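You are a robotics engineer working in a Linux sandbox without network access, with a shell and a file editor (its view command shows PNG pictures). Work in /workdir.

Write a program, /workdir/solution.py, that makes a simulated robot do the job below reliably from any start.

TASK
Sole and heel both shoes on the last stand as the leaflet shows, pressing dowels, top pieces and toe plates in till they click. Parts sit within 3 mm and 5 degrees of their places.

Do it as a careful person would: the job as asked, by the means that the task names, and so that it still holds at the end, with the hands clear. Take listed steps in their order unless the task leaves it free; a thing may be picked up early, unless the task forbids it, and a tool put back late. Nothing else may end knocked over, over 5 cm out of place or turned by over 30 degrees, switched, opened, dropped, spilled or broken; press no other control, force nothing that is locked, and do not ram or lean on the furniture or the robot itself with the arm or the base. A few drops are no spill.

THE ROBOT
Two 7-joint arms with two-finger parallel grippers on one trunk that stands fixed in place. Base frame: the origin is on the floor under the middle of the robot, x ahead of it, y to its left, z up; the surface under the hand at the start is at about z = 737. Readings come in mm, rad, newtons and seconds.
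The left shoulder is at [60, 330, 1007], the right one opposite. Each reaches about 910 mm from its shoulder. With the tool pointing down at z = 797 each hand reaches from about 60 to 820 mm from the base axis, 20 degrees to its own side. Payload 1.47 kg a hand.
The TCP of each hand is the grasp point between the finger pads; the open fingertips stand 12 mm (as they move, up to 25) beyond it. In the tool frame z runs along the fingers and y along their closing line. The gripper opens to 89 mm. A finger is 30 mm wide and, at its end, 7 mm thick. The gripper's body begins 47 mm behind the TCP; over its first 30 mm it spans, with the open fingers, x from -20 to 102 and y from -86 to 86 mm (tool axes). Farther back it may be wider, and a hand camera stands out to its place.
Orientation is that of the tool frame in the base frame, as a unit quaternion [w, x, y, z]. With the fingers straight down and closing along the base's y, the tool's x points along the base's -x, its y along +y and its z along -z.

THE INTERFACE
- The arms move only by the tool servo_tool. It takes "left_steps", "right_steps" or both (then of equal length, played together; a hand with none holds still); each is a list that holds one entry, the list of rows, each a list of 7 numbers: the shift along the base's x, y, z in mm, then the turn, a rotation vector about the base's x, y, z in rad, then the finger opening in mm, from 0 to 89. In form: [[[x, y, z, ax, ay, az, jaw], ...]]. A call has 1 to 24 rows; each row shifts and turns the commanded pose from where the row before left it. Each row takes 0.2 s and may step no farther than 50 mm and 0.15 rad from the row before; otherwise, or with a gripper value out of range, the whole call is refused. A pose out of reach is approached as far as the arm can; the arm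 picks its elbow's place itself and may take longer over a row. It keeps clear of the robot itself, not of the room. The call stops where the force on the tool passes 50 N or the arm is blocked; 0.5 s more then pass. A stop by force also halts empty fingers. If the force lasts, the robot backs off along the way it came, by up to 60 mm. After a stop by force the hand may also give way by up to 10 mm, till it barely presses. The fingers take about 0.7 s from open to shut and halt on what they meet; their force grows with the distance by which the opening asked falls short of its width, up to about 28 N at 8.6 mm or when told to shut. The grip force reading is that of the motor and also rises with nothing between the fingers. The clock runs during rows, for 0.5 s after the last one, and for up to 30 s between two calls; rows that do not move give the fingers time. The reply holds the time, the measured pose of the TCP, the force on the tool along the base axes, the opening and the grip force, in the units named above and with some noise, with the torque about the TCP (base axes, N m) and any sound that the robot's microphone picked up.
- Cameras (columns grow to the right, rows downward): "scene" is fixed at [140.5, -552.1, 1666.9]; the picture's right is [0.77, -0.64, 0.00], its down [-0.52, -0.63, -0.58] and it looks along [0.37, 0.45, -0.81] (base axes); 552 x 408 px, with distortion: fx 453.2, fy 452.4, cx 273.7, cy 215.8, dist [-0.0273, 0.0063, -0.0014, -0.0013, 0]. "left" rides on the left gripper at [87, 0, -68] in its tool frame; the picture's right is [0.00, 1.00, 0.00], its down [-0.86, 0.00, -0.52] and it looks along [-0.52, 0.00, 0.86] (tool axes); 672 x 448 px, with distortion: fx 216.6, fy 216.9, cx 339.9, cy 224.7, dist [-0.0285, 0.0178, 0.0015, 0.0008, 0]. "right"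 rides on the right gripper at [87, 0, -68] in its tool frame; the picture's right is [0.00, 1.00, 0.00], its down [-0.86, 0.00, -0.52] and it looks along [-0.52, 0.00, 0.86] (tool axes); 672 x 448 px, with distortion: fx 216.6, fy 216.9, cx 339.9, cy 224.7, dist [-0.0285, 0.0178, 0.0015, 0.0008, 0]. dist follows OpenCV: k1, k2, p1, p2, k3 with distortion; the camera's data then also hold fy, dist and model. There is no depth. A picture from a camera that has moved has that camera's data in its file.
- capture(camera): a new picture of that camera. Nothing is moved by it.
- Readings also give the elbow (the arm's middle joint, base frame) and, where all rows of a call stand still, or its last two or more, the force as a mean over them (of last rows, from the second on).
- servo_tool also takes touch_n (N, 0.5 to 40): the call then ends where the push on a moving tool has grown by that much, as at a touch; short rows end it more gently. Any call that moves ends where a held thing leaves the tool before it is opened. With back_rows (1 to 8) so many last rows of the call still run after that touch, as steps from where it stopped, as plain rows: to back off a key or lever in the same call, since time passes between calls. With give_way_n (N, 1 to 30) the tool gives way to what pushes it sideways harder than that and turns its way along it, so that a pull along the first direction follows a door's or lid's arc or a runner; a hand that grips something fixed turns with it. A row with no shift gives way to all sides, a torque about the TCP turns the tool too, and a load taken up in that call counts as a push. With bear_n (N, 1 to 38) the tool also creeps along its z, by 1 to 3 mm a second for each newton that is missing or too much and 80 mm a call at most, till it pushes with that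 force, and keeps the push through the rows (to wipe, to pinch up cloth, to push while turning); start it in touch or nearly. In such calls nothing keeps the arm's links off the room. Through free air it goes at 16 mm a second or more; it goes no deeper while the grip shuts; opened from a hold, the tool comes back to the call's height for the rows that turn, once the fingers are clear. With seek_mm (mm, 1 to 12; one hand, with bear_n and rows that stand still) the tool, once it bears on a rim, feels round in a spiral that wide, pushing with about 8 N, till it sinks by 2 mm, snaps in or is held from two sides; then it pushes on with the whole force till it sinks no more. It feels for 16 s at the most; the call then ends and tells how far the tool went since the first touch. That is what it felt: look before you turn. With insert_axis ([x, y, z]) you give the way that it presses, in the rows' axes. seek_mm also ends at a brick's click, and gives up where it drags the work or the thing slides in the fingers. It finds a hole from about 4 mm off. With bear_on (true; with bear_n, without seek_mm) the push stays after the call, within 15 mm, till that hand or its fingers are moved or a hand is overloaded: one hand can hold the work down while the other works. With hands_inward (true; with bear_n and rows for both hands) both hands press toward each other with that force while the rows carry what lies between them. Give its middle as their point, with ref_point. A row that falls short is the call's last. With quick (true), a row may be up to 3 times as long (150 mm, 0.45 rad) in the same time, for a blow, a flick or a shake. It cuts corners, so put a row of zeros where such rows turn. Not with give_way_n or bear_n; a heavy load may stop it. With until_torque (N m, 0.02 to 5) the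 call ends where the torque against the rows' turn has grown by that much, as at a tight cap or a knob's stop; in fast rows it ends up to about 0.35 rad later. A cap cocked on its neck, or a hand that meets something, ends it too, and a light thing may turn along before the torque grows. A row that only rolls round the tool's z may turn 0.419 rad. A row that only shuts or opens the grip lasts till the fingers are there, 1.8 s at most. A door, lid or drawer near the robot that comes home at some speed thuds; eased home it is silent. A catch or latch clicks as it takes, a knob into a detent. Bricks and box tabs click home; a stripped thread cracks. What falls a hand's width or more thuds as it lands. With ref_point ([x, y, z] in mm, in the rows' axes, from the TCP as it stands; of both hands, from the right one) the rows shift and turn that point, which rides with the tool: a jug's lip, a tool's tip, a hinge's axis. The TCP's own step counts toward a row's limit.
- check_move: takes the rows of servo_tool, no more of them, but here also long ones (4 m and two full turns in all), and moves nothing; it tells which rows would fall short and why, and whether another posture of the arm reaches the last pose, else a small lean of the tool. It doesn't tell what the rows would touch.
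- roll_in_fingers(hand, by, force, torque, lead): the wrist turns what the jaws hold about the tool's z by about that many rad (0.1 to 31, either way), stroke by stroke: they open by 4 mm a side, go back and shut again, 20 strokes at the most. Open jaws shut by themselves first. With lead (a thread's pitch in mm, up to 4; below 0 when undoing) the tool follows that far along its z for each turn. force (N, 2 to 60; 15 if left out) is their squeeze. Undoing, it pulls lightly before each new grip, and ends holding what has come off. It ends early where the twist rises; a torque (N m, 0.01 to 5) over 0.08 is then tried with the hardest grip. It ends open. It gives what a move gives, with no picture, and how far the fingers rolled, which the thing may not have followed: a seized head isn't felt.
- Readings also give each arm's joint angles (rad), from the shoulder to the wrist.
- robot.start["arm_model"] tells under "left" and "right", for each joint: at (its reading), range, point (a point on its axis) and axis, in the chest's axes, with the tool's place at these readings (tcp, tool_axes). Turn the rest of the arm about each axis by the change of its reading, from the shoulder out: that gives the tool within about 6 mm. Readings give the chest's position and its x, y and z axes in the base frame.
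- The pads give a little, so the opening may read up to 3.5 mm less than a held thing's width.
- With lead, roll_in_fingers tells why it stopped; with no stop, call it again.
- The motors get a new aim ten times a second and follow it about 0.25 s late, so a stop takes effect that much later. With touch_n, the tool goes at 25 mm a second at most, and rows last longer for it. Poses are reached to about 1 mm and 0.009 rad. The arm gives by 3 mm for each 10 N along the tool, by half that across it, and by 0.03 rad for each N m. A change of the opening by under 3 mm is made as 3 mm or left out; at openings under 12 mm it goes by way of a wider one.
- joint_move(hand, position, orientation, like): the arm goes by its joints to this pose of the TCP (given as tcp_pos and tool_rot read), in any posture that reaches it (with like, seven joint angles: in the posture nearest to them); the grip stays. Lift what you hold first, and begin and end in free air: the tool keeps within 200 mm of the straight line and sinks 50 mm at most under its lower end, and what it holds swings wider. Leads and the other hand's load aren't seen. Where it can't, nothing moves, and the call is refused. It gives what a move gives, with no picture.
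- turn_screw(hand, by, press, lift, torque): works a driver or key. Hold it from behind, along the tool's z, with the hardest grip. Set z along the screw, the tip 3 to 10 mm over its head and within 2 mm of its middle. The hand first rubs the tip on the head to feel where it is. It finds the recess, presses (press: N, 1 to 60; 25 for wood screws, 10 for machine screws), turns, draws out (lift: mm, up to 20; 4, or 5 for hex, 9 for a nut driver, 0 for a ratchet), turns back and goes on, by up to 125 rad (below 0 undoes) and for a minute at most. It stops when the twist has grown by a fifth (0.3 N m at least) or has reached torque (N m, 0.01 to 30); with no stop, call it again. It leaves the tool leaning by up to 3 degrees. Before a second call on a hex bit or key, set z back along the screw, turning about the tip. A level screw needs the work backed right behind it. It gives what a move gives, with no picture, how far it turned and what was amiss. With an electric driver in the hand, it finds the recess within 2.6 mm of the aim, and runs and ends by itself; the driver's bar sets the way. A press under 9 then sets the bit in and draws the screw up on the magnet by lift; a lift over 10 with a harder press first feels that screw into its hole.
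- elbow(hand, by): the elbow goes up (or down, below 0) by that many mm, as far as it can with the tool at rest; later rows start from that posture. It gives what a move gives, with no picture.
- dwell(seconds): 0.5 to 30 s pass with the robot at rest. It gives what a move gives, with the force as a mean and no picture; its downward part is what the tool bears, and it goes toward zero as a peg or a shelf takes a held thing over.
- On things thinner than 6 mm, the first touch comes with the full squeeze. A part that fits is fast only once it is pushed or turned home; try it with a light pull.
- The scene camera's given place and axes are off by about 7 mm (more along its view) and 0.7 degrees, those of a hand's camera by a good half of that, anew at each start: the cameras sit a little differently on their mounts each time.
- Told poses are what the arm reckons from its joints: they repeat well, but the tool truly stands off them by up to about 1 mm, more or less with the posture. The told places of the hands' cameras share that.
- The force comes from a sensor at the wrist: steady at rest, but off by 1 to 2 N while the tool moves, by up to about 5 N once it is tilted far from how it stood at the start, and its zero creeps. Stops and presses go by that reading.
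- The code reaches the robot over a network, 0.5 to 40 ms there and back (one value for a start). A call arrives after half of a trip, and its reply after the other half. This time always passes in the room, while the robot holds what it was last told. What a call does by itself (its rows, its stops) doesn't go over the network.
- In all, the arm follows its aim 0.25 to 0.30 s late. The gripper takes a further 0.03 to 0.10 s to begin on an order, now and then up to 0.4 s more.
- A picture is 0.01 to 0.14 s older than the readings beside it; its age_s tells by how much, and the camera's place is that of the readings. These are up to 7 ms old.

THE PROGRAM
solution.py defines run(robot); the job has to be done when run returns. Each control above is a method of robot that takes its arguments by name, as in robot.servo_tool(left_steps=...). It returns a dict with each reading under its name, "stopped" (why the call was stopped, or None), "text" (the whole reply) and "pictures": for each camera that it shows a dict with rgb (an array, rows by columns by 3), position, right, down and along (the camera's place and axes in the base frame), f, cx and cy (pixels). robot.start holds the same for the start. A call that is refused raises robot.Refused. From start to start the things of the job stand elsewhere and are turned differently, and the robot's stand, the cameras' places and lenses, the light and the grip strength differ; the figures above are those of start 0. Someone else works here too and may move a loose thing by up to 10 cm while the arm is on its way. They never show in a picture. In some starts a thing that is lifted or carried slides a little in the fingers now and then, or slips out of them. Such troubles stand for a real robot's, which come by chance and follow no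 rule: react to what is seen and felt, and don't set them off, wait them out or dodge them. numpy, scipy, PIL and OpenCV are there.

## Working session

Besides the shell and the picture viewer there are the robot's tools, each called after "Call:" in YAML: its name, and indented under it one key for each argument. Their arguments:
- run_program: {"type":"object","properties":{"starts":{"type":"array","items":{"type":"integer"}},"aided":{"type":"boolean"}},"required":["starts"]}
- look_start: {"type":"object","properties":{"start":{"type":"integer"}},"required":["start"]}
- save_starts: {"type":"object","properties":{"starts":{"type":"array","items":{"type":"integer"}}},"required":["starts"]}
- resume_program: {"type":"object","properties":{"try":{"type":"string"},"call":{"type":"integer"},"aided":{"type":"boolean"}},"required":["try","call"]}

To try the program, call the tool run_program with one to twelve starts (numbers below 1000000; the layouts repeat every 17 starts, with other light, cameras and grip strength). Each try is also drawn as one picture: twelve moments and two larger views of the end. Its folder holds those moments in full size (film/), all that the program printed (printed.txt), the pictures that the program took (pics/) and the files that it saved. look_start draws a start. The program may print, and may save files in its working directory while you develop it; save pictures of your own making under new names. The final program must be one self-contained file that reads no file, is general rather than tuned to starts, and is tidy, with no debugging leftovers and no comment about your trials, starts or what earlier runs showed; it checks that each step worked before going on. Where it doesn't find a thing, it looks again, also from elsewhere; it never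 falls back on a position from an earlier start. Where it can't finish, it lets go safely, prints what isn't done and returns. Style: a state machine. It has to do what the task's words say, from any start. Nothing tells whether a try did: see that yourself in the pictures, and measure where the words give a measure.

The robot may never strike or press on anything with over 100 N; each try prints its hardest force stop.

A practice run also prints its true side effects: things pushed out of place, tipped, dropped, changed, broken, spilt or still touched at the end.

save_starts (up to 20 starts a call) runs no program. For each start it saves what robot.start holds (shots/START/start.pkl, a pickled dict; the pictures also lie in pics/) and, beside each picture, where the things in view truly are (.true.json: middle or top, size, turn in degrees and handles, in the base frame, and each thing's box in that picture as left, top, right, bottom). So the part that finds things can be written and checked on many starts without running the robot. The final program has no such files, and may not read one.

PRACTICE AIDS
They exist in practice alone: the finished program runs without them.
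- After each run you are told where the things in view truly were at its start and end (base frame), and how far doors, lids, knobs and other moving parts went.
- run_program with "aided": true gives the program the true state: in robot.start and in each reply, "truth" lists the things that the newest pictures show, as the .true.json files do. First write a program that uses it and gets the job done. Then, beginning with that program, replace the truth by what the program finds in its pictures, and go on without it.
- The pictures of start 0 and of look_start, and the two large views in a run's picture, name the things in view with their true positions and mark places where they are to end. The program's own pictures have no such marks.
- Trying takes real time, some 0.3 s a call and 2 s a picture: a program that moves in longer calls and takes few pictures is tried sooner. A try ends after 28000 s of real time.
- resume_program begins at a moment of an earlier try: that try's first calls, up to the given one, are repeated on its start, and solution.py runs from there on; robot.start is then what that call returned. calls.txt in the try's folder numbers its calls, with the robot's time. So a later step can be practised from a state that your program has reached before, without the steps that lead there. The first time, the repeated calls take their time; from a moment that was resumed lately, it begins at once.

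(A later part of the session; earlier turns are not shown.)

```bash
cd /workdir && cat src/d_arm.py
```

```text
# ---------------------------------------------------------------- the arms

DOWN = frame(roll=180)                    # the fingers point down and the camera is ahead of them
CAMERA = np.array([87.0, 0.0, -68.0])     # in the tool's axes
UPPER_ARM, FOREARM, WRIST_OFFSET, HAND_LENGTH = 297.7, 351.2, 76.0, 247.0
FOREARM_KINK = np.radians(12.75)
ELBOW_RADIUS = 150.0
JOINT_LIMIT = 175.0
LEAST_STRETCH, FULL_STRETCH = 217.0, 644.0
EASY_POSTURE = [0.0, -0.5, 0.0, 2.1, 0.0, 1.4, 0.0]
WIDE_OPEN = 89.0
FELL_SHORT = "the arm fell short"
PUSHES = (14, 26, 38, 42, 45, 48, 48)
GIVE = (0.25, 0.7)                        # how far each newton on the tool moves it outward and up

# How an arm stands: stretch is from shoulder to wrist, bend and twist are the angles of the last
# two joints, and berth is how much nearer the robot would let it come to the other arm at rest.
Posture = namedtuple("Posture", "elbow wrist stretch bend twist berth")


class Setback(Exception):
    """A step did not work out and has to be taken up afresh."""


@functools.lru_cache(maxsize=None)
def hand_balls(opening):
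    """Balls (x, y, z, radius) in the tool's axes that cover the fingers, gripper and camera."""
    half, tip = opening / 2, tip_reach(opening)
    side = np.r_[grid((-15, 15), (half, half + 7), (tip,), (0,)),
                 grid((-13, -6, 0, 6, 13), (half + 2, half + 5.5), (tip - 2, tip - 9), (2,)),
                 grid((-10, 0, 10), (half + 5.5,), (tip - 20, tip - 32), (6,)),
                 grid((-8, 8), (half + 10,), (tip - 49,), (12,)),
                 grid((-9, 9), (half + 24, half + 37.5), (tip - 65,), (9,)),
                 grid((-5, 5), (half + 27,), (tip - 82,), (13,)),
                 grid((-17, 17), (12, 38), (-54,), (12,)),
                 [(0, 24, -72, 30), (0, 16, -98, 33), (0, 10, -125, 36), (0, 42, -160, 13),
                  (86, 8, -84, 22), (-43, 6, -92, 19), (-43, 6, -108, 19)]]
    middle = np.r_[[(55, 0, -108, 15)], grid((0,), (0,), np.arange(-250, -149, 25), (40,))]
    return np.r_[side, side * [1, -1, 1, 1], middle]


@functools.lru_cache(maxsize=4096)
def posture_at(tool, shoulder, rest):
    """How an arm stands, with its elbow up, to bring the tool to a pose (given as bytes)."""
    axis, tcp = (tool := np.frombuffer(tool).reshape(4, 4))[:3, 2:].T
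    wrist = flange = tcp - HAND_LENGTH * axis
    ahead = unit((flange - shoulder) * [1, 1, 0])
    for _ in range(3):
        wrist = flange - WRIST_OFFSET * ahead
        stretch, along = norm(wrist - shoulder), unit(wrist - shoulder)
        cosine = np.clip((UPPER_ARM ** 2 - FOREARM ** 2 + stretch ** 2) / (2 * stretch * UPPER_ARM), -1, 1)
        over = unit(UP - along[2] * along)
        elbow = shoulder + UPPER_ARM * (cosine * along + np.sqrt(1 - cosine ** 2) * over)
        fall = np.arctan2((elbow - wrist) @ over, (wrist - elbow) @ along) + FOREARM_KINK
        forearm = np.cos(fall) * along - np.sin(fall) * over
        ahead = unit(forearm - (forearm @ axis) * axis)
    under = -np.sin(fall) * along - np.cos(fall) * over
    downward = unit(axis - (axis @ forearm) * forearm) @ under
    bend = angle_between(forearm, axis) * np.interp(downward, (-0.8, 0.4), (0, 1))
    twist = np.degrees(np.arctan2(-ahead @ tool[:3, 1], ahead @ tool[:3, 0]))
    other_arm = np.array([[shoulder], [rest + 80 * UP], [rest + 230 * UP]]) * [1, -1, 1]
    return Posture(elbow, wrist, stretch, bend, twist, norm(other_arm - [wrist, tcp - 150 * axis]).min() - 235)


class Link:
    """The robot, with its latest readings and the clicks and pops heard so far."""

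    def __init__(self, robot):
        self.robot, self.readings, self.clicks, self.pops = robot, robot.start, 0, 0

    def call(self, control, **arguments):
        try:
            reply = getattr(self.robot, control)(**arguments)
        except self.robot.Refused as refusal:
            raise Setback(refusal) from refusal
        self.clicks += any(sound in str(reply.get("heard")) for sound in ("snap", "click"))
        self.pops += "pop" in str(reply.get("heard"))
        self.readings = {**self.readings, **reply}
        return reply


class Arm:
    """One arm with its gripper and camera."""

    def __init__(self, link, side):
        self.link, self.side = link, side
        start = link.robot.start
        self.model, self.chest = start["arm_model"][side], frame(*start["chest position"])
        self.shoulder = apply(self.chest, self.model["point"][0])
        self.rest = shifted(DOWN, self.shoulder + [310, -110 * MIRROR[side], 20])
        self.grey = bench_tone(start["pictures"][side]["rgb"])
        self.jaw = WIDE_OPEN
        self.aim = self.tool              # where the rows sent so far have led the tool
        self.trail = [self.aim]           # the poses along the last call's rows
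        self.load = 0                     # how hard the tool was last told to push
        self.fix = np.eye(4)
        self.stand = None                 # the stand's pose as this arm reckons it
        self.room = None                  # the walls and the bench, once they are known

    def reading(self, name):
        return np.array(self.link.readings[f"{self.side}_{name}"], float)

    @property
    def tool(self):
        rotation = Rotation.from_quat(np.roll(self.reading("tool_rot"), -1)).as_matrix()
        return pose_of(rotation, self.reading("tcp_pos"))

    @property
    def opening(self):
        return float(self.reading("opening"))

    @property
    def joints(self):
        return np.degrees(self.reading("joint angles"))

    def chain(self, joints):
        """The places and axes of the joints at these angles, and the TCP's place."""
        pose, places, axes = self.chest, [], []
        for angle, place, axis in zip(joints - np.degrees(self.model["at"]), self.model["point"], self.model["axis"]):
            places.append(apply(pose, place))
            axes.append(pose[:3, :3] @ axis)
            pose = turned(pose, angle * axes[-1], places[-1])
        return np.array(places), np.array(axes), apply(pose, self.model["tcp"])

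    def elbow_gap(self, joints):
        """How much room the elbow has at these angles."""
        return self.room.distance(self.chain(joints)[0][3:4])[0] - ELBOW_RADIUS if self.room else 30

    def elbow_drift(self, joints):
        """How far the elbow has swung out to a side, as a share of what is safe."""
        elbow, wrist = self.chain(joints)[0][3:5]
        aside = abs((elbow - self.shoulder) @ unit(np.cross(UP, wrist - self.shoulder)))
        return max(aside / 90, min(aside / 25, 1 - self.elbow_gap(joints) / 90))

    def safe_rows(self, path):
        """How many of the poses the arm can follow, with the least motion, before its elbow is at risk."""
        joints = self.joints
        least_gap = min(self.elbow_gap(joints) - 1, -10)
        for count, (a, b) in enumerate(zip([self.aim] + path, path)):
            places, axes, tcp = self.chain(joints)
            slopes = np.c_[np.radians(np.cross(axes, tcp - places)), axes].T
            wanted = np.r_[(b - a)[:3, 3], turn_vector(b @ inverse(a))]
            free = abs(joints + np.linalg.pinv(slopes) @ wanted) < JOINT_LIMIT
            joints = joints + np.linalg.pinv(slopes * free) @ wanted
            if self.elbow_gap(joints) < least_gap or count > 1 and self.elbow_drift(joints) > 1:
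                return count
        return len(path)

    def posture(self, tool):
        return posture_at(tool.tobytes(), tuple(self.shoulder), tuple(self.rest[:3, 3]))

    def twist(self, tool):
        return self.posture(tool).twist

    def strain(self, tool):
        """How awkward a pose is for the arm; infinite where it is out of reach."""
        _, _, stretch, bend, twist, berth = self.posture(tool)
        if not LEAST_STRETCH < stretch < FULL_STRETCH or abs(twist) > 160 or bend < 18 or berth < 12:
            return np.inf
        return (max(0, stretch - 625, 8 * (stretch - 637), 0.2 * (260 - stretch))
                + max(0.03 * abs(twist), 0.4 * (abs(twist) - 105)) + max(0, 30 - bend))

    def leeway(self, tool):
        """How far a pose is from those at which the wrist flips over or the robot meets itself."""
        posture = self.posture(tool)
        return min(posture.bend - 6, posture.stretch - 190, posture.berth)

    def outward(self, tool):
        return unit((tool[:3, 3] - self.shoulder) * [1, 1, 0])

    def within_reach(self, tool):
        """The pose, drawn toward the shoulder or away from it as far as it must be."""
        stretch = self.posture(tool).stretch
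        lacking = np.clip(stretch, LEAST_STRETCH + 3, FULL_STRETCH - 3) - stretch
        return shifted(tool, 1.1 * lacking * self.outward(tool))

    def balls(self, tool, opening):
        """The middles and radii of balls that cover the hand and the forearm."""
        hand, posture = hand_balls(round(opening)), self.posture(tool)
        forearm = np.linspace(posture.wrist, posture.elbow, 5)
        return np.r_[apply(tool, hand[:, :3]), forearm], np.r_[hand[:, 3], [60] * 4, ELBOW_RADIUS]

    def sweep(self, start, goal):
        """Poses from start to goal along which the last joint stays within its range."""
        joint = MIRROR[self.side] * self.joints[-1]
        twists = joint + (self.twist(start) - joint + 180) % 360 - 180, self.twist(goal)
        count = int(max(norm(goal[:3, 3] - start[:3, 3]) / 40, abs(twists[1] - twists[0]) / 15)) + 1
        poses = []
        for share in np.arange(1, count) / count:
            pose = turned(start, share * swing(start[:3, 2], goal[:3, 2]), start[:3, 3])
            pose = self.within_reach(shifted(pose, share * (goal[:3, 3] - start[:3, 3])))
            poses.append(pose @ frame(yaw=np.interp(share, (0, 1), twists) - self.twist(pose)))
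        return poses + [goal]

    def move(self, poses, step=32.0, rest=0, **options):
        """Take the tool through the poses and let it rest; gives the reason if it was stopped."""
        path = [self.aim]
        for a, b in zip(path + poses, poses):
            count = int(max(norm(b[:3, 3] - a[:3, 3]) / step, norm(turn_vector(b @ inverse(a))) / 7.5)) + 1
            path += [blend(a, b, (i + 1) / count) for i in range(count)]
        path = path[1:] + path[-1:] * rest
        while path:
            count = self.safe_rows(path[:24]) if step > 30 else 24
            if count == 0:
                return FELL_SHORT
            self.trail, path = [self.aim] + path[:count], path[count:]
            rows = [np.r_[b[:3, 3] - a[:3, 3], np.radians(turn_vector(b @ inverse(a))), self.jaw].tolist()
                    for a, b in zip(self.trail, self.trail[1:])]
            reply = self.link.call("servo_tool", **{self.side + "_steps": [rows]}, **options)
            self.aim = self.trail[-1]
            if reply["stopped"] or "bear_n" in options or "out of reach" in reply["text"]:
                self.aim = self.tool
                return reply["stopped"] or (FELL_SHORT if path else None)
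            if path and step > 30:
                self.raise_elbow()
        return None

    def miss(self, goal):
        """How far the fingertips are from where they would be at the goal."""
        tips = grid((-15, 15), (-15, 15), (20,))
        return norm(apply(self.tool, tips) - apply(goal, tips)).mean()

    def back_off(self):
        """Go a little way back along the last call's rows, and away from what still pushes on the hand."""
        passed = self.trail[:max(np.argmin([self.miss(pose) for pose in self.trail]), 1)]
        self.move(passed[:-3:-1], step=10, touch_n=10)
        push = self.reading("contact_force")
        if norm(push) > 8:
            self.move([self.within_reach(shifted(self.tool, 15 * unit(push)))])

    def settle(self, goal, **options):
        """Lower the tool to a pose close by, again and again till it stands there exactly."""
        for _ in range(5):
            self.aim = blend(self.aim, self.tool, 0.6)
            stopped = self.move([shifted(goal, 2.5 * UP), goal], step=5, rest=1, **options)
            if stopped or self.miss(goal) < 0.5:
                return stopped
        return None

    def bear(self, force):
        """Push straight down on what the tool touches, giving way to all sides."""
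        self.load = force
        if force <= 38:
            return self.move([], rest=10, bear_n=force, give_way_n=1, insert_axis=[0, 0, -1])
        excess = self.reading("contact_force") - force * UP
        return self.move([shifted(self.aim, 0.5 * excess)], step=1.0, rest=2)

    def rub(self, goal, force):
        """Bear on what the tool touches, and draw it toward a pose and in circles round that."""
        goal = shifted(goal, (self.tool - goal)[2, 3] * UP)
        spiral = [shifted(goal, apply(frame(yaw=yaw), (1.5 + yaw / 340, 0, 0))) for yaw in range(0, 720, 45)]
        self.load = force
        self.move([goal, *spiral, goal], step=3, bear_n=force, insert_axis=[0, 0, -1])

    def push_till_click(self):
        """Push harder and harder; give up where the fingertips slip off."""
        start = self.tool
        for force in PUSHES:
            if self.link.clicks or self.miss(start) > 11 or self.bear(force):
                return

    def draw_back(self, height):
        """Raise the tool, and take back in the same row what the arm has given under a push."""
        tool = self.tool
        self.aim = shifted(tool, -self.load * (GIVE[0] * self.outward(tool) + GIVE[1] * UP))
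        self.move([self.within_reach(shifted(tool, height * UP))], step=49.9 if self.load > 3 else 10, rest=1)
        self.aim, self.load = self.tool, 0

    def ease_jaw(self, opening):
        """Shut or open the fingers little by little, so that a part is neither wedged nor springs."""
        ends = np.maximum([self.jaw, opening], 8)
        stages = np.linspace(*ends, int(np.ptp(ends) / 3.6) + 1)[1:-1]
        rows = [[0.0] * 6 + [float(stage)] for stage in [*stages, opening, opening, opening]]
        self.link.call("servo_tool", **{self.side + "_steps": [rows]})
        self.jaw = opening

    def raise_elbow(self):
        """Bring the elbow back over the arm where it has swung out to a side."""
        for _ in range(3):
            if self.elbow_drift(self.joints) > 0.6:
                lacking = (self.posture(self.tool).elbow - self.reading("elbow"))[2]
                self.link.call("elbow", hand=self.side, by=float(max(lacking, 0) + 10))

    def unwind(self):
        """Go by the joints to the resting pose, and into an easy posture."""
        orientation = np.roll(Rotation.from_matrix(self.rest[:3, :3]).as_quat(), 1)
        self.link.call("joint_move", hand=self.side, position=self.rest[:3, 3].tolist(),
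                       orientation=orientation.tolist(), like=EASY_POSTURE)

    def view(self, picture, obstacles=None):
        return View(picture, self.fix, self.grey, self.tool, self.opening, obstacles)

    def look(self, obstacles=None):
        return self.view(self.link.call("capture", camera=self.side)["pictures"][self.side], obstacles)
```

```bash
cd /workdir && cat src/e_bench.py
```

```text
# ---------------------------------------------------------------- the bench, and planning on it

LEANS = (0, 8, -8, 16, -16, 24, -24, 32, -32, 40, -40, 48, -48, 56, -56)
LOOKOUTS = ((-45, 55, -55), (-45, -55, -55), (0, 55, -70), (0, -55, -70), (-60, 0, -90), (0, 0, -70))

# How the tool sits on a grip: at the part's underside or not, turned about its z, leaning about
# the closing line, and rolled so that one finger reaches deeper than the other.
Manner = namedtuple("Manner", "under turn lean roll", defaults=[0])
# An arm's grip on a part, with the tool's pose in the part's axes.
Take = namedtuple("Take", "arm grip manner tool")
# A way to move a part: a take, the opening with which to come and go, and the part's pose where
# it is picked and where it is put.
Hold = namedtuple("Hold", "cost part arm grip manner tool opening pick put")
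# Where a part of some shape may lie, and from how far to look there.
Lead = namedtuple("Lead", "shape point distance")


class Part:
    def __init__(self, shape, pose):
        self.shape, self.pose = shape, pose

    @property
    def centre(self):
        return self.shape.centre(self.pose)


def shoe_on(stand, side):
    return stand @ frame(y=-MIRROR[side] * SHOE_SPACING / 2)


class Bench:
    """Where things are, as far as they have been seen."""

    def __init__(self, stand):
        self.stand, self.leaflet, self.mats = stand, None, {}
        self.loose, self.fitted, self.leads = [], [], []

    @property
    def level(self):
        return self.stand[2, 3] - SHOE_HEIGHT

    def beside(self, side):
        """The middle of the bench's top on one side of the stand."""
        return self.stand @ frame(120, -MIRROR[side] * 290, -SHOE_HEIGHT)

    def boxes(self):
        foot = self.stand @ frame(z=-SHOE_HEIGHT)
        boxes = [box(foot, *corners) for corners in ROOM_BLOCKS]
        for side in MIRROR:
            shoe = shoe_on(self.stand, side)
            boxes += sole_boxes(shoe, MIRROR[side], 32)
            boxes += [box(shoe, (x0, -y, -10), (x1, y, -depth)) for x0, x1, y, depth in SHOE_BLOCKS]
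        for side, mat in self.mats.items():
            boxes += [box(mat, (x0, MIRROR[side] * y0, -20), (x1, MIRROR[side] * y1, z))
                      for x0, x1, y0, y1, z in MAT_BLOCKS]
        if self.leaflet is not None:
            boxes.append(box(self.leaflet, LEAFLET.low - 12 * UP, LEAFLET.high))
        return boxes + [b for part in self.fitted for b in part.shape.boxes(part.pose)]

    def fixtures(self):
        return Obstacles(self.boxes())

    def obstacles(self, but=None):
        return Obstacles(self.boxes() + [b for part in self.loose if part is not but
                                         for b in part.shape.boxes(part.pose)])

    def landmarks(self):
        """All the things whose outlines are known."""
        return (self.loose + self.fitted + [Part(SHOES[side], shoe_on(self.stand, side)) for side in MIRROR]
                + [Part(MAT, mat @ frame(z=MAT.thick)) for mat in self.mats.values()]
                + [Part(FOOT, self.stand @ frame(z=FOOT.thick - SHOE_HEIGHT))])

    def neighbours(self, part):
        """The loose sheets that lie close by a part, the nearest first."""
        gaps = {other: Obstacles(other.shape.boxes(other.pose)).distance(apply(part.pose, part.shape.cloud)).min()
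                for other in self.loose if other is not part and isinstance(other.shape, Sheet)}
        return sorted((other for other in gaps if gaps[other] < 35), key=gaps.get)

    def free_spots(self, part, blocked):
        """The nearest poses on the open bench in which a part may be laid, out of another one's way."""

        def free(pose):
            points = apply(pose, shape.cloud)
            return (norm(points - blocked.centre).min() > blocked.shape.radius + 40
                    and apply(inverse(self.stand), points)[:, 0].min() > -50
                    and obstacles.distance(points + 30 * UP).min() > 29.5)

        shape, obstacles = part.shape, self.obstacles()
        spots = apply(self.stand, grid(range(0, 400, 30), range(-540, 541, 30), (-SHOE_HEIGHT,)))
        poses = (shape.lying(frame(*spot), yaw_of(part.pose) + yaw, 0)
                 for spot in sorted(spots, key=lambda spot: norm(spot - part.centre)) for yaw in (0, -90, 90))
        return list(itertools.islice(filter(free, poses), 40))

    def by_colour(self, shape, views, near, radius):
        """Sightings of the things of a shape that stand out by their colour round a point."""
        if isinstance(shape, Solid):
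            fixtures = self.fixtures()
            for spot in solid_spots(shape, views):
                for guess in solid_guesses(shape, views, spot) if norm((spot - near)[:2]) < radius else []:
                    seen = fit_resting(shape, views, guess, 3)
                    if (fixtures.distance(apply(seen.pose, shape.core)).min() > -3
                            and apply(seen.pose, shape.cloud)[:, 2].min() > self.level - 5):
                        yield seen._replace(quality=seen.quality + 0.4 * (cover(shape, views, seen.pose) - 0.5))
            return
        plane = frame(*near[:2], near[2] + shape.thick / 2)
        for view in views:
            for guess in sheet_guesses(shape, view, plane, radius, np.arange(0, 360, 10), 3):
                guess = fit(shape, [view], guess, [15, 15, 12, 4, 4, 15], shape.radius / 8 + 2)
                if guess.quality > 0.35:
                    yield fit_resting(shape, views, fit(shape, views, guess.pose, [15] * 6, 5).pose, 3)

    def by_traces(self, shape, views, near, radius):
        """Sightings of a strayed part, which may lie anyhow and on anything; doubtful ones become leads."""
        obstacles = self.obstacles()
        traces = [Traces(shape, view, self.landmarks(), obstacles) for view in views]
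        traced = [fit_resting(shape, views, guess, 3) for guess in traced_guesses(shape, traces, near, radius)]
        for seen in sorted([*self.by_colour(shape, views, near, radius), *traced], key=lambda s: s.quality):
            contours = [shape.contour(view, seen.pose) for view in views]
            support = [trace.support(apply(seen.pose, points), normal)
                       for trace, (points, normal, _) in zip(traces, contours)]
            quality = 0.35 * seen.quality + 0.65 * np.array(support) + 0.03 * ((tilt_of(seen.pose) + 1) % 90 < 2)
            gap, point = obstacles.distance(apply(seen.pose, shape.cloud)).min(), shape.centre(seen.pose)
            rests = gap < 22 and obstacles.distance(apply(seen.pose, shape.core)).min() > -8
            expected = norm(point - near) < 8 or norm(point - near) < 22 and point[2] > self.stand[2, 3]
            plain = seen.seen > 0.55 and seen.quality > (0.8 if expected else 0.92) and shape not in SOLES.values()
            if rests and (plain or quality.mean() > (0.6 if expected else 0.72)):
                yield seen._replace(quality=quality.mean())
            elif quality.max() > (0.6 if rests else 0.68):
                self.leads.insert(0, Lead(shape, point, 160))

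    def locate(self, shape, views, near, radius, strayed):
        """The things of a shape that a pair of views shows round a point, the surest first."""
        if strayed and shape is not TOE_PLATE:
            sightings = self.by_traces(shape, views, near, radius)
        else:
            sightings = (s for s in self.by_colour(shape, views, near, radius) if s.quality > 0.78 and s.seen > 0.4)
        found = []
        for sighting in sorted(sightings, key=lambda s: -s.quality):
            part = Part(shape, sighting.pose)
            part.q = sighting.quality, sighting.seen  # DEBUG
            if all(norm(part.centre - other.centre) > 20 for other in found):
                found.append(part)
        return found

    def note_parts(self, shapes, views, near, radius, strayed=False):
        """Add the parts that the views show, and leads to small ones that they only hint at."""

        def distinct(part, other):
            small = isinstance(part.shape, Solid) and isinstance(other.shape, Solid)
            return norm(part.centre - other.centre) > (4 if strayed and part.shape is not other.shape else
                                                       20 if small else 5 if other in self.fitted else 14)

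        for view in views if strayed and self.leaflet is not None else []:
            view.hide([apply(self.leaflet, LEAFLET.cloud)])
        for shape in sorted(shapes, key=lambda s: -s.radius):
            for view in views:
                view.obstacles = self.obstacles() if strayed or isinstance(shape, Solid) else self.fixtures()
            for part in self.locate(shape, views, near, radius, strayed):
                if all(distinct(part, other) for other in self.loose + self.fitted):
                    self.loose.append(part)
            if shape is TOE_PLATE:
                self.leads += [Lead(shape, point, 180) for view in views
                               for point in patches(shape, view) if norm(point - near) < radius]

    def note_mat(self, side, views):
        """Find a mat by its outline; tells whether it has turned up in a new place."""
        for view in views:
            view.obstacles = None
        top = self.mats.get(side, self.beside(side)) @ frame(z=MAT.thick)
        guesses = [top] + sheet_guesses(MAT, views[-1], top, 170, np.arange(-30, 31, 3), 2)
        seen = surest(fit(MAT, views, guess, [15, 15, 0.3, 0.1, 0.1, 4], 15) for guess in guesses)
        still = fit(MAT, views, top, [1, 1, 0.3, 0.1, 0.1, 0.25], 1).quality if side in self.mats else 0
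        if seen.seen < 0.25 or seen.quality < max(0.52, still + 0.2):
            return False
        self.mats[side] = frame(*seen.pose[:2, 3], self.level, yaw_of(seen.pose))
        return MAT.apart(seen.pose, top) > 10

    def note_leaflet(self, views):
        seen = fit(LEAFLET, views, leaflet_guess(views, self.level), [20, 20, 2, 2, 2, 6], 20)
        if seen.quality > 0.7 and seen.seen > 0.25:
            self.leaflet = seen.pose

    def note_side(self, side, views):
        """Note afresh what lies on one side of the stand; the places that prove empty are leads."""
        point = self.beside(side)[:3, 3] + RAIL_HEIGHT * UP
        places = [part for part in self.loose if side in self.mats and norm(part.centre - self.mats[side][:3, 3]) < 280]
        self.loose = [part for part in self.loose if part not in places]
        self.note_leaflet(views)
        self.note_parts({shape for shape, _ in mat_places(side)} - {DOWEL}, views, point, 330)
        self.note_mat(side, views)
        self.note_parts([DOWEL, TOE_PLATE], views, point, 330)
        places += [Part(shape, self.mats[side] @ pose) for shape, pose in mat_places(side) if side in self.mats]
        self.leads += [Lead(place.shape, place.centre, 200) for place in places
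                       if all(norm(part.centre - place.centre) > 9 for part in self.loose)]


def clearance(arm, tool, opening, obstacles, load=None):
    """The least gap between the obstacles and the hand with its load (points in the tool's axes)."""
    middles, radii = arm.balls(tool, opening)
    gap = (obstacles.distance(middles) - radii).min()
    return gap if load is None else min(gap, obstacles.distance(apply(tool, load)).min())


def room_to_grip(arm, tool, grip, opening, obstacles):
    return min(clearance(arm, shifted(tool, 2.5 * UP), jaw, obstacles) for jaw in (opening, grip.width))


def route(arm, goal, obstacles, load):
    """The lowest way to the goal that clears the obstacles, and whether it is a tight one."""

    def gaps(poses):
        """The positions along a path, and the room that the hand has at each."""
        path = [blend(a, b, share) for a, b in zip(poses, poses[1:])
                for share in np.linspace(0, 1, int(norm(b[:3, 3] - a[:3, 3]) / 15) + 2)[1:]]
        room = [min(clearance(arm, pose, opening, obstacles, load), arm.leeway(pose)) for pose in path]
        return np.array(path)[:, :3, 3], np.array(room)

    def margin(poses, wanted=14):
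        """How much room is to spare along a path; less is wanted near its ends."""
        positions, room = gaps(poses)
        near_ends = np.min(end_room.clip(max=6) - 2 + 0.08 * norm(positions[:, None] - ends), 1)
        return np.min(room - near_ends.clip(max=wanted))

    def way_out(pose):
        """The pose, or the nearest one beside or behind it, from which the hand can rise."""
        ways = [-pose[:3, 2]] + [apply(frame(yaw=yaw), (1, 0, 0.05)) for yaw in range(0, 360, 45)]
        choices = []
        for shift in [0] + [far * way for far in (25, 55, 90, 140) for way in ways]:
            beside = arm.within_reach(shifted(pose, shift)) if choices else pose
            choices.append((margin([pose, beside, raised(beside, pose[2, 3] + 200)], 5), beside))
            if choices[-1][0] >= 0:
                break
        return max(choices, key=lambda choice: choice[0])[1]

    def raised(pose, z):
        return arm.within_reach(shifted(pose, max(z - pose[2, 3], 0) * UP))

    start, opening = arm.tool, arm.jaw if load is None else arm.opening
    first, last = start, goal
    ends, end_room = (values[[0, -1]] for values in gaps([start, start, goal]))
    best = arm.sweep(start, goal)
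    spare = margin([start] + best)
    if spare < 0:
        first, last = way_out(start), way_out(goal)
        for z in max(start[2, 3], goal[2, 3]) + np.arange(0, 230, 25):
            over = raised(first, z)
            path = [first, over] + arm.sweep(over, raised(last, z)) + [last, goal]
            room = margin([start] + path)
            if room > min(spare + 1.5, 0):
                best, spare = path, room
            if spare >= 0 or z > arm.shoulder[2] + 60:
                break
    return best, first is not start or last is not goal or gaps([start] + best)[1].min() < 4


def way_to_lift(arm, part, bench):
    """The poses by which to lift a gripped part: straight up, unless something hangs over it."""

    def room(poses):
        drawn, lifted = poses
        path = [blend(drawn, lifted, share) for share in (0.15, 0.3, 0.45, 0.6, 0.8, 1)]
        caught = above and Obstacles(above).distance(np.concatenate([apply(pose, load) for pose in path])).min() < 0
        hand = [clearance(arm, pose, arm.opening, obstacles) for pose in poses]
        return min(2, hand[1], hand[0] + 4 if drawn is not tool else 2) - 4 * bool(caught)

    tool, obstacles = arm.tool, bench.obstacles(part)
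    load = apply(inverse(tool) @ part.pose, part.shape.cloud)
    above = [b for other in bench.loose if other.centre[2] > part.centre[2] + 4 for b in other.shape.boxes(other.pose)]
    way = unit(np.cross(UP, tool[:3, 1]))
    starts = [tool] + [shifted(tool, far * way + UP) for far in (12, -12, 24, -24, 36, -36, 50, -50)]
    lifts, least = [(0, 30), (15, 18), (30, 6)], (0, 15 if part.shape is TOE_PLATE else 8)
    return max(([drawn, arm.within_reach(shifted(drawn @ frame(z=-back), up * UP))]
                for drawn in starts for back, up in lifts + [least] * (drawn is tool)), key=room)


def open_side(point, obstacles):
    """The direction, as near the vertical as may be, from which what is round a point is in sight."""
    points = point + grid((-25, 0, 25), (-25, 0, 25), (14,))
    directions = [apply(frame(yaw=yaw, pitch=lean), UP) for lean in (0, 20, 35, 50) for yaw in range(0, 360, 45)]
    return min(directions, key=lambda direction: np.sum(obstacles.free_share(point + 180 * direction, points) < 1))


def viewpoint(arm, point, eye, obstacles):
    """The easiest pose of the tool in which its camera looks at a point from about eye."""
    choices = []
    for yaw, off, lift in itertools.product(range(0, 360, 30), (10, 25, 40), (0, 50, 100)):
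        tool = frame(yaw=yaw) @ DOWN
        sight = apply(tool @ frame(pitch=-off), UP)
        tool = turned(tool, swing(sight, point - eye - lift * UP), np.zeros(3))
        wanted = shifted(tool, eye + lift * UP - apply(tool, CAMERA))
        tool = arm.within_reach(wanted)
        cost = (arm.strain(tool) + 0.5 * (2 * abs(off - 25) + lift + norm(tool[:3, 3] - wanted[:3, 3]))
                + 0.3 * (180 - tilt_of(tool)) + 0.05 * abs(arm.twist(tool) - arm.twist(arm.tool)))
        choices.append((cost, tool))
    for cost, tool in sorted(choices, key=lambda c: c[0]):
        if cost < np.inf and clearance(arm, tool, WIDE_OPEN, obstacles) > 20:
            return tool
    return None


def lookout(hold, obstacles):
    """A free pose of the tool beside a hold, from which the part is in sight, if there is one."""
    arm, points = hold.arm, apply(hold.pick, hold.part.shape.inner)
    for room, shift in itertools.product((10, 4), LOOKOUTS):
        tool = arm.within_reach(hold.pick @ hold.tool @ frame(*shift))
        if (arm.strain(tool) < np.inf and clearance(arm, tool, hold.opening, obstacles) > room
                and np.mean(obstacles.free_share(apply(tool, CAMERA), points) > 0.9) > 0.7):
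            return tool
    return None


def standoff(hold, pose, obstacles):
    """The tool's pose from which to come to a hold: behind it, and a little aside where that gives room."""
    tools = (hold.arm.within_reach(pose @ hold.tool @ frame(x, y, -hold.grip.bite - 14))
             for x, y in np.r_[[(0, 0)], 4 * COMPASS[::2], 8 * COMPASS])
    return max(tools, key=lambda tool: min(clearance(hold.arm, tool, hold.opening, obstacles), 0))


@functools.lru_cache(maxsize=None)
def tool_on(shape, grip, manner):
    """The tool's pose in a part's axes for a grip."""
    rotation = frame(pitch=manner.lean) @ DOWN
    pad = apply(rotation, grid(np.arange(-15, 15.1), (0,), tip_reach(grip.width) - np.arange(0, 38, 0.5)))
    depth = pad[:, 2].min() + grip.bite - pad[:, 2]
    middle = pad[(depth > 0) & (depth < shape.thick), 0].mean()
    face = frame(*grip.at, pitch=grip.pitch) @ (shape.overturn if manner.under else frame())
    sunk = abs(np.sin(np.radians(manner.roll))) * grip.width / 2
    return (face @ frame(z=-sunk, yaw=grip.yaw - 90 + manner.turn, roll=manner.roll)
            @ shifted(rotation, [-middle, 0, -grip.bite - pad[:, 2].min()]))


def takes_by(grips, arms, part, rolls=(0,)):
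    """All the ways in which the tools can sit on these grips of a part."""
    under = all(tilt_of(part.pose @ twin) > 110 for twin in part.shape.twins)
    manners = [Manner(under, *angles) for angles in itertools.product((0, 180), LEANS, rolls)]
    return [Take(arm, grip, manner, tool_on(part.shape, grip, manner))
            for arm, grip, manner in itertools.product(arms, grips, manners)]


def makeshift_takes(arms, part, obstacles):
    """Takes of a part that lies in a tight place: good enough to move it, but not to fit it."""
    points = apply(part.pose, part.shape.cloud)

    def pinch(yaw, lean, roll, aside, bite):
        """The tool's pose, and the line between the two points of contact in its axes."""
        attitude = frame(yaw=yaw, roll=roll) @ frame(pitch=lean) @ DOWN
        local = points @ attitude[:3, :3]
        a, b = (np.average(local, 0, np.exp(5 * (y - y.max()))) for y in (-local[:, 1], local[:, 1]))
        depth = max(a[2], b[2]) + bite - tip_reach(min(b[1] - a[1], WIDE_OPEN))
        return attitude @ frame((a[0] + b[0]) / 2 + aside, (a[1] + b[1]) / 2, depth), b - a

    def trouble(x, arm):
        tool, line = pinch(*x)
        posture, skew = arm.posture(tool), angle_between(line, np.array([0, 1, 0]))
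        gap = min(clearance(arm, shifted(tool, 2.5 * UP), min(line[1] + more, WIDE_OPEN), obstacles)
                  for more in (0, 13))
        excess = (3 - gap, 3 * (posture.stretch - FULL_STRETCH + 0.5), 22 - posture.bend, line[1] - 72,
                  abs(posture.twist) - 150, 15 - posture.berth, 0.5 * (skew - 25), abs(x[3]) + abs(line[0]) / 2 - 13.5)
        return 10 * np.maximum(excess, 0).sum() + 0.5 * skew + abs(x - [0, 0, 0, 0, 4]) @ [0, 0.3, 0.5, 0.7, 3]

    bounds = np.array([(-270, 270), (-60, 60), (-15, 15), (-13, 13), (2.5, 8)])
    tries = grid(range(-180, 180, 10), range(-45, 46, 15), (0,), (-12, 0, 12), (3,)).reshape(12, -1, 5)
    for arm in arms:
        key = functools.partial(trouble, arm=arm)
        for x in sorted((min(sector, key=key) for sector in tries), key=key)[:6]:
            simplex = np.r_[[x], x - np.diag(np.where(x > bounds.mean(1), 1, -1) * [5, 7, 3, 4, 1])]
            best = minimize(trouble, x, (arm,), "Nelder-Mead", bounds=bounds,
                            options={"maxfev": 350, "initial_simplex": simplex})
            tool, line = pinch(*best.x)
            if best.fun < 100:
                grip = Grip(None, round(best.x[0] % 360 / 45), 0, line[1], 6.0, best.fun)
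                yield Take(arm, grip, Manner(False, 0, 0), inverse(part.pose) @ tool)


def ways_to_hold(takes, part, obstacles, puts):
    """The ways to bring a part, by one of the takes, to one of the poses puts."""

    def easiest(poses, opening):
        choices = [(np.inf, None)]
        for pose in (pose @ twin for pose in poses for twin in (shape.twins if grip.width else [frame()])):
            tilt = 180 - tilt_of(pose @ tool)
            strain = arm.strain(pose @ tool) if tilt < 66 else np.inf
            if strain == np.inf:
                continue
            gap = room_to_grip(arm, pose @ tool, grip, opening, obstacles)
            if gap > -1.5:
                room = clearance(arm, pose @ tool @ frame(z=-14), opening, obstacles)
                slant = angle_between(apply(pose @ tool, CAMERA) - shape.centre(pose), UP)
                choices.append((strain + 0.3 * tilt + max(0, 10 - 10 * gap, 25 - 120 * gap) + 4 * max(0, 8 - room)
                                + 0.6 * max(0, slant - 55), pose))
        return min(choices, key=lambda choice: choice[0])

    shape = part.shape
    for arm, grip, manner, tool in takes:
        for spare, risk in ((8 if shape in SOLES.values() else 13, 0), (6, 30)):
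            opening = grip.width + spare
            pick_cost, pick = easiest([part.pose], opening)
            if pick is not None:
                break
        put_cost, put = easiest([] if pick is None else puts, opening)
        if put is not None:
            cost = (grip.cost + risk + 0.6 * abs(manner.lean) + 3 * abs(manner.roll) + pick_cost + put_cost
                    + 0.1 * abs(part.centre[1] - put[1, 3])
                    + 0.08 * (abs(part.centre[1] - arm.shoulder[1]) + abs(put[1, 3] - arm.shoulder[1])))
            yield Hold(cost, part, arm, grip, manner, tool, opening, pick, put)


def cost_to_fit(arms, part, obstacles, entry):
    holds = ways_to_hold(takes_by(part.shape.grips, arms, part), part, obstacles, [entry])
    return min((hold.cost for hold in holds), default=np.inf)


def stopovers(arms, part, obstacles, entry, spots):
    """The poses in which to set a part down on one of the spots, so that it is then easier to fit."""
    shape = part.shape
    rest, *others = {TOE_PLATE: (49, 62, 75), DOWEL: (90,)}.get(
        shape, (0, 70, -70) if tilt_of(part.pose) > 90 else (0,))
    choices = []
    for spot in spots:
        costs = [cost_to_fit(arms, Part(shape, shape.lying(spot, yaw, rest)), obstacles, entry)
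                 for yaw in range(-15, 330, 30)]
        choices += zip(np.maximum(costs, np.roll(costs, -1)), itertools.repeat(spot), range(0, 360, 30))
    limit = min(min(cost for cost, _, _ in choices) + 45, cost_to_fit(arms, part, obstacles, entry) - 20)
    return [shifted(shape.lying(spot, yaw, pitch), 8 * (shape is TOE_PLATE) * UP)
            for cost, spot, yaw in choices if cost < limit for pitch in (rest, *others)]


def pushes(arms, part, way):
    """The takes by which shut fingers stand behind a part, to push it along a level way."""

    def foremost(points, way):
        return np.average(points, 0, np.exp(points @ way - np.max(points @ way)))

    points = apply(part.pose, part.shape.cloud)
    off_line = abs((points - part.centre) @ np.cross(UP, way))
    rear = foremost(points[off_line < off_line.min() + 16], -way)
    floor = points[norm((points - rear)[:, :2]) < 25, 2].min() - 1.5
    leans = [(0, 0), *itertools.product((20, 40, 60), range(0, 360, 45))]
    for (lean, toward), spin in itertools.product(leans, range(0, 360, 45)):
        attitude = frame(yaw=np.degrees(np.arctan2(way[1], way[0])) + toward, pitch=lean) @ DOWN @ frame(yaw=spin)
        finger = apply(attitude, grid((-15, 15), (-7, 7), tip_reach(0) - np.arange(0, 40, 2)))
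        lowest = finger[:, 2].min()
        front = foremost(finger[finger[:, 2] < lowest + min(np.ptp(points[:, 2]), 12) + 2], way)
        tool = shifted(attitude, np.r_[(rear - 2.5 * way - front)[:2], floor - lowest])
        grip = Grip(None, tuple(way.round(1)), lean, 0.0, 8.0, 10 * bool(spin % 90))
        yield from (Take(arm, grip, Manner(False, 0, 0), inverse(part.pose) @ tool) for arm in arms)


def ways_to_slide(arms, part, bench, entry):
    """The ways to push a part out of a tight place, to where it is easy to take."""

    def gap(pose):
        return obstacles.distance(apply(pose, shape.cloud) + 3 * UP).min()

    def free(pose):
        return gap(pose) > min(gap(part.pose), 0) - 1.5 and apply(inverse(bench.stand), shape.centre(pose))[0] > -50

    def easy(pose):
        return cost_to_fit(arms, Part(shape, pose), obstacles, entry if shape in SOLES.values() else pose) < 130

    shape, obstacles = part.shape, bench.obstacles(part)
    needless = 300 * easy(part.pose)
    for yaw in np.arange(0, 360, 45) + yaw_of(part.pose if isinstance(shape, Sheet) else bench.stand):
        way = frame(yaw=yaw)[:3, 0]
        path = list(itertools.takewhile(free, (shifted(part.pose, far * way) for far in range(10, 141, 10))))
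        for goal in itertools.islice(filter(easy, path[3::2]), 1):
            for hold in ways_to_hold(pushes(arms, part, way), part, obstacles, [goal]):
                tools = (shifted(blend(part.pose, goal, share) @ hold.tool, 2.5 * UP) for share in (0.25, 0.5, 0.75))
                if all(clearance(hold.arm, tool, 0, obstacles) > -0.5 for tool in tools):
                    yield hold._replace(cost=hold.cost + needless + 0.4 * shape.apart(part.pose, goal))
```

```bash
cd /workdir && sed -n 1,330p src/f_job.py
```

```text
# ---------------------------------------------------------------- the job

# A step of the leaflet on one shoe: the part's place in the shoe's axes, how far it slides along
# its z to get there, and whether it has to click.
Step = namedtuple("Step", "side shape place entry clicks")

# Where to look for a missing part: a point in the stand's axes, and the camera's lean from there.
SEARCH_ROUND = [
    ((130, 90, -115), (0, 1.2)), ((130, -90, -115), (0, -1.2)), ((60, 450, -115), (0, 0)),
    ((60, -450, -115), (0, 0)), ((300, 130, -115), (0, 0)), ((260, -200, -115), (0, 0)),
    ((-40, 200, -115), (0, 0)), ((-40, -200, -115), (0, 0)), ((270, 420, -115), (0, 0)),
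    ((220, -450, -115), (0, 0)), ((-40, 0, -115), (-0.4, 0)), ((210, 0, -115), (0.7, 0)),
    ((100, 0, 12), (0, 0)), ((130, 280, -110), (0, 0)), ((110, -280, -110), (0, 0))]
MOST_SETBACKS = 13                        # in any one step


def leaflet_steps():
    """Every step, on both shoes before the next; the shoes take turns to be first."""

    def stages(side):
        toe = frame(TOE_HOLE[0], MIRROR[side] * TOE_HOLE[1], RISE + 9)
        return [[Step(side, SHANK, frame(87, 0, rise(87), pitch=-SLOPE), 3.5, False)],
                [Step(side, CORKS[side], frame(z=RISE), 4.0, False)],
                [Step(side, DOWEL, frame(x, 0, 7), 13.0, True) for x in DOWEL_HOLES],
                [Step(side, SOLES[side], frame(z=5), 27.0, False)],
                [Step(side, DARK_LIFT, frame(z=11), 22.0, False)],
                [Step(side, PALE_LIFT, frame(z=17), 16.0, False)],
                [Step(side, DARK_LIFT, frame(z=23), 10.0, False)],
                [Step(side, TOP_PIECE, frame(z=32), 4.5, True)],
                [Step(side, TOE_PLATE, toe, 12.0, True)]]

    steps = []
    for number, (right, left) in enumerate(zip(stages("right"), stages("left"))):
        steps += left + right if number % 2 else right + left
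    return steps


class Job:
    """The state machine: each state is a method that returns the next state."""

    def __init__(self, robot):
        self.link = Link(robot)
        self.arms = {side: Arm(self.link, side) for side in ("left", "right")}
        self.steps = leaflet_steps()
        self.bench = self.arm = self.hold = None
        self.errand = None                # what is to be done with the part once it is gripped
        self.held = None                  # the pose of the part in the tool's axes
        self.place = None                 # where it is to be inserted, in the shoe's axes
        self.target = None                # the same in the base frame, as last seen
        self.failures = []                # the hold of each setback in this step
        self.visited = []                 # the eye points from which its part has been looked for
        self.pressed = []                 # the arm and the tool's pose for each outer part that has clicked
        self.unsurveyed = []              # the sides of the bench that have to be looked over
        self.wary = False                 # whether the last way was barred
        self.presses = 0

    def run(self, state):
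        while state:
            try:
                state = state()
            except Setback as setback:
                print("Setback:", setback)
                state = self.recover

    # -- helpers

    @property
    def step(self):
        return self.steps[0]

    @property
    def part(self):
        return self.hold.part

    @property
    def shoe(self):
        return shoe_on(self.arm.stand, self.step.side)

    @property
    def normal(self):
        return (self.shoe @ self.step.place)[:3, 2]

    @property
    def entry(self):
        """The pose down to which the part is brought in the fingers."""
        return self.shoe @ self.step.place @ frame(z=min(self.step.entry, 7) - 1)

    @property
    def pegged(self):
        """Whether a peg leads the part to its place; the others are dropped into pockets."""
        return self.step.entry > 4

    @property
    def soled(self):
        return any(part.shape is SOLES[self.step.side] for part in self.bench.fitted)

    def loose(self, shape):
        return [part for part in self.bench.loose if part.shape is shape]

    def missing(self):
        """The shapes of which fewer are known than needed."""
        needed = [step.shape for step in self.steps]
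        return [shape for shape in dict.fromkeys(needed) if len(self.loose(shape)) < needed.count(shape)]

    def holding(self):
        """Whether the part is in the fingers; in a makeshift grip it may have turned to a narrower side."""
        if self.held is None:
            return False
        grip = self.hold.grip
        return max(grip.width - 5.5 if grip.at else 0, 2.5) < self.arm.opening < grip.width + 3.5

    def times_failed(self, hold):
        """How often this hold has failed in this step; another by the same grip counts as half."""
        return sum(1 if (other.arm, other.manner[:2]) == (hold.arm, hold.manner[:2]) else 0.5
                   for other in self.failures if other and other.grip[:3] == hold.grip[:3])

    def travel(self, goal, jaw=None, step=32.0):
        """Take the hand to a pose by a free way, and open it where there is room; failing that, take it back."""
        arm, carrying = self.arm, self.held is not None
        load = apply(self.held, self.part.shape.cloud[::3]) if carrying else None
        obstacles = self.bench.obstacles(self.part if carrying else None)
        start, jaw = arm.tool, arm.jaw if jaw is None else jaw
        if jaw < arm.jaw or clearance(arm, start, jaw, obstacles) > 5:
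            arm.jaw = jaw
        for _ in range(3):
            arm.aim = arm.tool
            poses, tight = route(arm, goal, obstacles, load)
            if tight: print("tight")  # DEBUG
            stopped = arm.move(poses, step, rest=1, **({"touch_n": 10} if tight or self.wary else {}))
            pushed, barred = norm(arm.reading("contact_force")) > 8, stopped not in (None, FELL_SHORT)
            self.wary = bool(stopped) or pushed
            if pushed or barred and carrying == self.holding():
                arm.back_off()
                raise Setback("the hand has met something")
            if step > 30:
                arm.raise_elbow()
            if barred:
                raise Setback(stopped)
            if arm.miss(goal) < 8:
                return arm.ease_jaw(jaw) if arm.jaw != jaw else None
        arm.move(route(arm, start, obstacles, load)[0], touch_n=6)
        arm.move([arm.within_reach(shifted(arm.tool, max((arm.rest - arm.tool)[2, 3], 0) * UP))], touch_n=6)
        if clearance(arm, arm.tool, arm.jaw, obstacles, load) > 70:
            arm.unwind()
        raise Setback("the arm does not get there")

    def use(self, arm):
        """Bring the other arm to rest, and this one into an easy posture if it has wound itself up."""
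        if self.arm not in (None, arm):
            self.travel(self.arm.rest)
        self.arm = arm
        if abs(arm.joints[[0, 2, 4]]).max() > 110:
            self.travel(arm.rest)
            arm.unwind()

    def look(self):
        return self.arm.look(self.bench.fixtures())

    def scan(self, point, distance, direction=UP):
        """Two views of a point from either side of a direction, or none where the arm can't."""
        arm = self.arm
        aside = unit(np.cross(UP, point - arm.shoulder + 1e4 * direction))
        tools = [viewpoint(arm, point, point + distance * unit(direction + way * aside),
                           self.bench.obstacles()) for way in (-0.25, 0.25)]
        if any(tool is None for tool in tools):
            return []
        views = []
        for tool in sorted(tools, key=lambda t: norm(t[:3, 3] - arm.tool[:3, 3])):
            self.travel(tool, WIDE_OPEN)
            views.append(self.look())
        return views

    def next_lookout(self):
        """The point and the eye of the next look for the step's part: leads first, then a round."""
        bench, shape = self.bench, self.step.shape
        known = [part for part in bench.loose + bench.fitted if part.shape is shape]
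        leads = ((lead.point, lead.point + lead.distance * open_side(lead.point, bench.fixtures()))
                 for lead in bench.leads if lead.shape is shape
                 and all(norm(lead.point - part.centre) > 25 for part in known))
        rounds = (apply(bench.stand, [point, point + distance * unit(np.r_[lean, 1.0])])
                  for distance in (230, 300) for point, lean in SEARCH_ROUND)
        for point, eye in itertools.chain(leads, rounds):
            if all(norm(eye - other) > 45 for other in self.visited):
                return point, eye
        return None

    def errands(self, part):
        """What may be done with a part, the shortest detour first: its cost, its kind and the ways."""
        shape, entry, arms, obstacles = part.shape, self.entry, self.arms.values(), self.bench.obstacles(part)
        takes = takes_by(shape.grips, arms, part)
        if not self.pegged and shape.apart(part.pose, self.shoe @ self.step.place) < 3.5:
            raised = ways_to_hold(takes, Part(shape, entry), obstacles, [entry])
            yield 0, "press", (hold._replace(part=part) for hold in raised)
        yield 0, "insert", ways_to_hold(takes, part, obstacles, [entry])
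        if shape is not DOWEL:
            rolled = takes_by(shape.grips, arms, part, (-7, -4, 4, 7))
            yield 40, "insert", ways_to_hold(rolled, part, obstacles, [entry])
        if shape not in SOLES.values():
            ball, heel = self.shoe @ frame(160, 0, RISE + 5 * self.soled), self.shoe @ frame(16, 0, 32)
            stops = stopovers(arms, part, obstacles, entry, [ball, heel] if shape is TOE_PLATE else [ball])
            if shape is not TOE_PLATE or tilt_of(part.pose) > 110:
                takes += takes_by(END_GRIPS.get(shape, []), arms, part)
            yield 120, "set down", ways_to_hold(takes, part, obstacles, stops)
            if shape is TOE_PLATE:
                askew = [entry @ frame(yaw=yaw) for yaw in range(45, 360, 45)]
                yield 180, "insert", ways_to_hold(takes, part, obstacles, askew)
            makeshifts = list(makeshift_takes(arms, part, obstacles))
            yield 180, "set down", ways_to_hold(makeshifts, part, obstacles, stops)
            rest = min((0, 49, -53, 180) if shape is TOE_PLATE else shape.rests,
                       key=lambda pitch: tilt_of(part.pose @ frame(pitch=-pitch)))
            yaws = range(90, 271, 45) if (shape, rest) == (TOE_PLATE, 180) else range(0, 360, 45)
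            stops = [shifted(shape.lying(ball, yaw, rest), 8 * UP) for yaw in yaws]
            yield 280, "set down", ways_to_hold(takes + makeshifts, part, obstacles,
                                                [stop for stop in stops if shape.apart(stop, part.pose) > shape.radius])
        yield 280, "slide", ways_to_slide(arms, part, self.bench, entry)
        for rank, other in enumerate(self.bench.neighbours(part)):
            takes, spots = takes_by(other.shape.grips, arms, other), self.bench.free_spots(other, part)
            yield 330 + 50 * rank, "set down", ways_to_hold(takes, other, self.bench.obstacles(other), spots)

    def seen_shoe(self, view, pose):
        """The shoe's pose as a view shows it, in which the part is at the given pose."""
        side, soled = self.step.side, self.soled
        view.hide([apply(pose, self.part.shape.cloud)])
        mark, offset = (SOLES[side], frame(z=5)) if soled else (SHOES[side], frame())
        slack = [1, 1, 0.6, 0.2, 0.2, 1 if soled else 0.3]
        seen = surest(fit(mark, [view], self.shoe @ offset @ frame(yaw=yaw), slack, 3)
                      for yaw in ((0, -1.5, 1.5) if soled else (0,)))
        return seen.pose @ inverse(offset) if seen.quality > 0.75 and seen.seen > 0.2 else self.shoe

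    def lose_part(self):
        """Forget where the part is, and look for it first where it may have fallen."""
        bench, part = self.bench, self.part
        if self.held is not None:
            part.pose, self.held = self.arm.tool @ self.held, None
        high, low = np.r_[part.centre[:2], bench.stand[2, 3] + 15], np.r_[part.centre[:2], bench.level + 12]
        leads = [Lead(part.shape, low, 200), Lead(part.shape, low, 290)]
        if part.centre[2] > high[2] - 30 and bench.fixtures().distance(high[None]) < 60:
            leads.insert(0, Lead(part.shape, high, 170))
        bench.loose.remove(part)
        bench.leads, self.visited = leads + bench.leads, []

    def let_go(self):
        self.part.pose, self.held = self.arm.tool @ self.held, None
        self.arm.ease_jaw(self.hold.opening)
        self.arm.draw_back(self.hold.grip.bite + 16)

    def lay_down(self, pose):
        """Bring the part over a pose, lower it till it touches, and let it go."""
        arm, goal = self.arm, pose @ inverse(self.held)
        self.travel(arm.within_reach(shifted(goal, 30 * UP)))
        arm.settle(shifted(goal, 20 * UP), touch_n=4)
        arm.move([shifted(goal, -11 * UP)], step=1.5, touch_n=4)
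        self.let_go()

    def shove(self, tool, way):
        """Set the shut fingers down at a pose, and push along a level way."""
        arm = self.arm
        arm.ease_jaw(0)
        if arm.move([tool], step=2, touch_n=3):
            arm.draw_back(1)
        arm.move([shifted(arm.aim, way)], step=3, touch_n=10)
        arm.draw_back(20)

    # -- states

    def find_stand(self):
        """Find the shoes in the hand cameras' pictures; where they don't show, look from elsewhere."""
        sightings = []
        for arm in self.arms.values():
            if self.failures:
                shift = [220 + 25 * len(self.failures), 130 * MIRROR[arm.side], 80]
                arm.move(arm.sweep(arm.tool, shifted(DOWN, arm.shoulder + shift)), rest=1)
            view = arm.look()
            plane = frame(550, 0, arm.shoulder[2] - 140)
            sightings += [fit(STAND, [view], guess, [20, 20, 15, 0.7, 0.7, 8], 14)
                          for guess in sheet_guesses(STAND, view, plane, 330, np.arange(0, 360, 6), 2)]
        best = surest(sightings)
        if best is None or best.quality < 0.65:
            raise Setback("the shoes are not in sight")
        self.bench = Bench(frame(*best.pose[:3, 3], yaw_of(best.pose)))
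        for arm in self.arms.values():
            arm.room = self.bench.fixtures()
        self.arm = self.arms["right"]
        return self.calibrate

    def calibrate(self):
        """Look at the shoes from four sides and touch one, to learn how the camera truly sits."""
        arm = next(arm for arm in self.arms.values() if arm.stand is None)
        self.use(arm)
        stand, sightings = self.bench.stand, []
        bearing = np.degrees(np.arctan2(*(stand[:3, 3] - arm.shoulder)[1::-1]))
        for x, y, twist, pitch in ((20, 80, 100, 0), (160, 60, 0, -25), (90, 0, -100, -20), (20, -10, 0, 0)):
            point = apply(shoe_on(stand, arm.side), (x, MIRROR[arm.side] * y, 0))
            tool = frame(yaw=bearing + MIRROR[arm.side] * twist, pitch=pitch) @ DOWN
            self.travel(arm.within_reach(shifted(tool, point - apply(tool, (10, 0, 125)))), WIDE_OPEN)
            view = arm.look()
            seen = fit(STAND, [view], stand, [15, 15, 15, 1, 1, 3], 16)
            seen = fit(STAND, [view], seen.pose, [15, 15, 15, 1, 1, 3], 5)
            if seen.quality > 0.7:
                sightings.append((view, find_edges(view, STAND, seen.pose, 2)))
        if len(sightings) < 3:
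            raise Setback("the shoes are not seen well enough")
        arm.fix, stand = calibrate(sightings, arm.fix, stand, None)
        self.bench.stand = stand
        touch = frame(*apply(shoe_on(stand, arm.side), (15, 0, tip_reach(0))), bearing) @ DOWN
        self.travel(shifted(touch, 9 * UP), 0.0)
        touched = arm.move([shifted(touch, -8 * UP)], step=1.2, touch_n=3)
        felt = arm.tool[2, 3] - tip_reach(0)
        arm.draw_back(40)
        if not touched:
            raise Setback("the shoe is not felt where it is seen")
        arm.fix, arm.stand = calibrate(sightings, arm.fix, stand, felt)
        self.bench.stand = min((other.stand for other in self.arms.values() if other.stand is not None),
                               key=lambda pose: pose[2, 3])
        self.unsurveyed.append(arm.side)
        return self.find

    def survey(self):
        """Find the leaflet, the mat and the parts on one side of the bench."""
        side = self.unsurveyed[-1]
        self.use(self.arms[side])
        views = self.scan(self.bench.beside(side)[:3, 3] + RAIL_HEIGHT * UP, 310)
        if views:
            self.bench.note_side(side, views)
        self.unsurveyed, self.visited = self.unsurveyed[:-1], []
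        return self.find

    def find(self):
        if self.link.pops:
            return self.press_again
```

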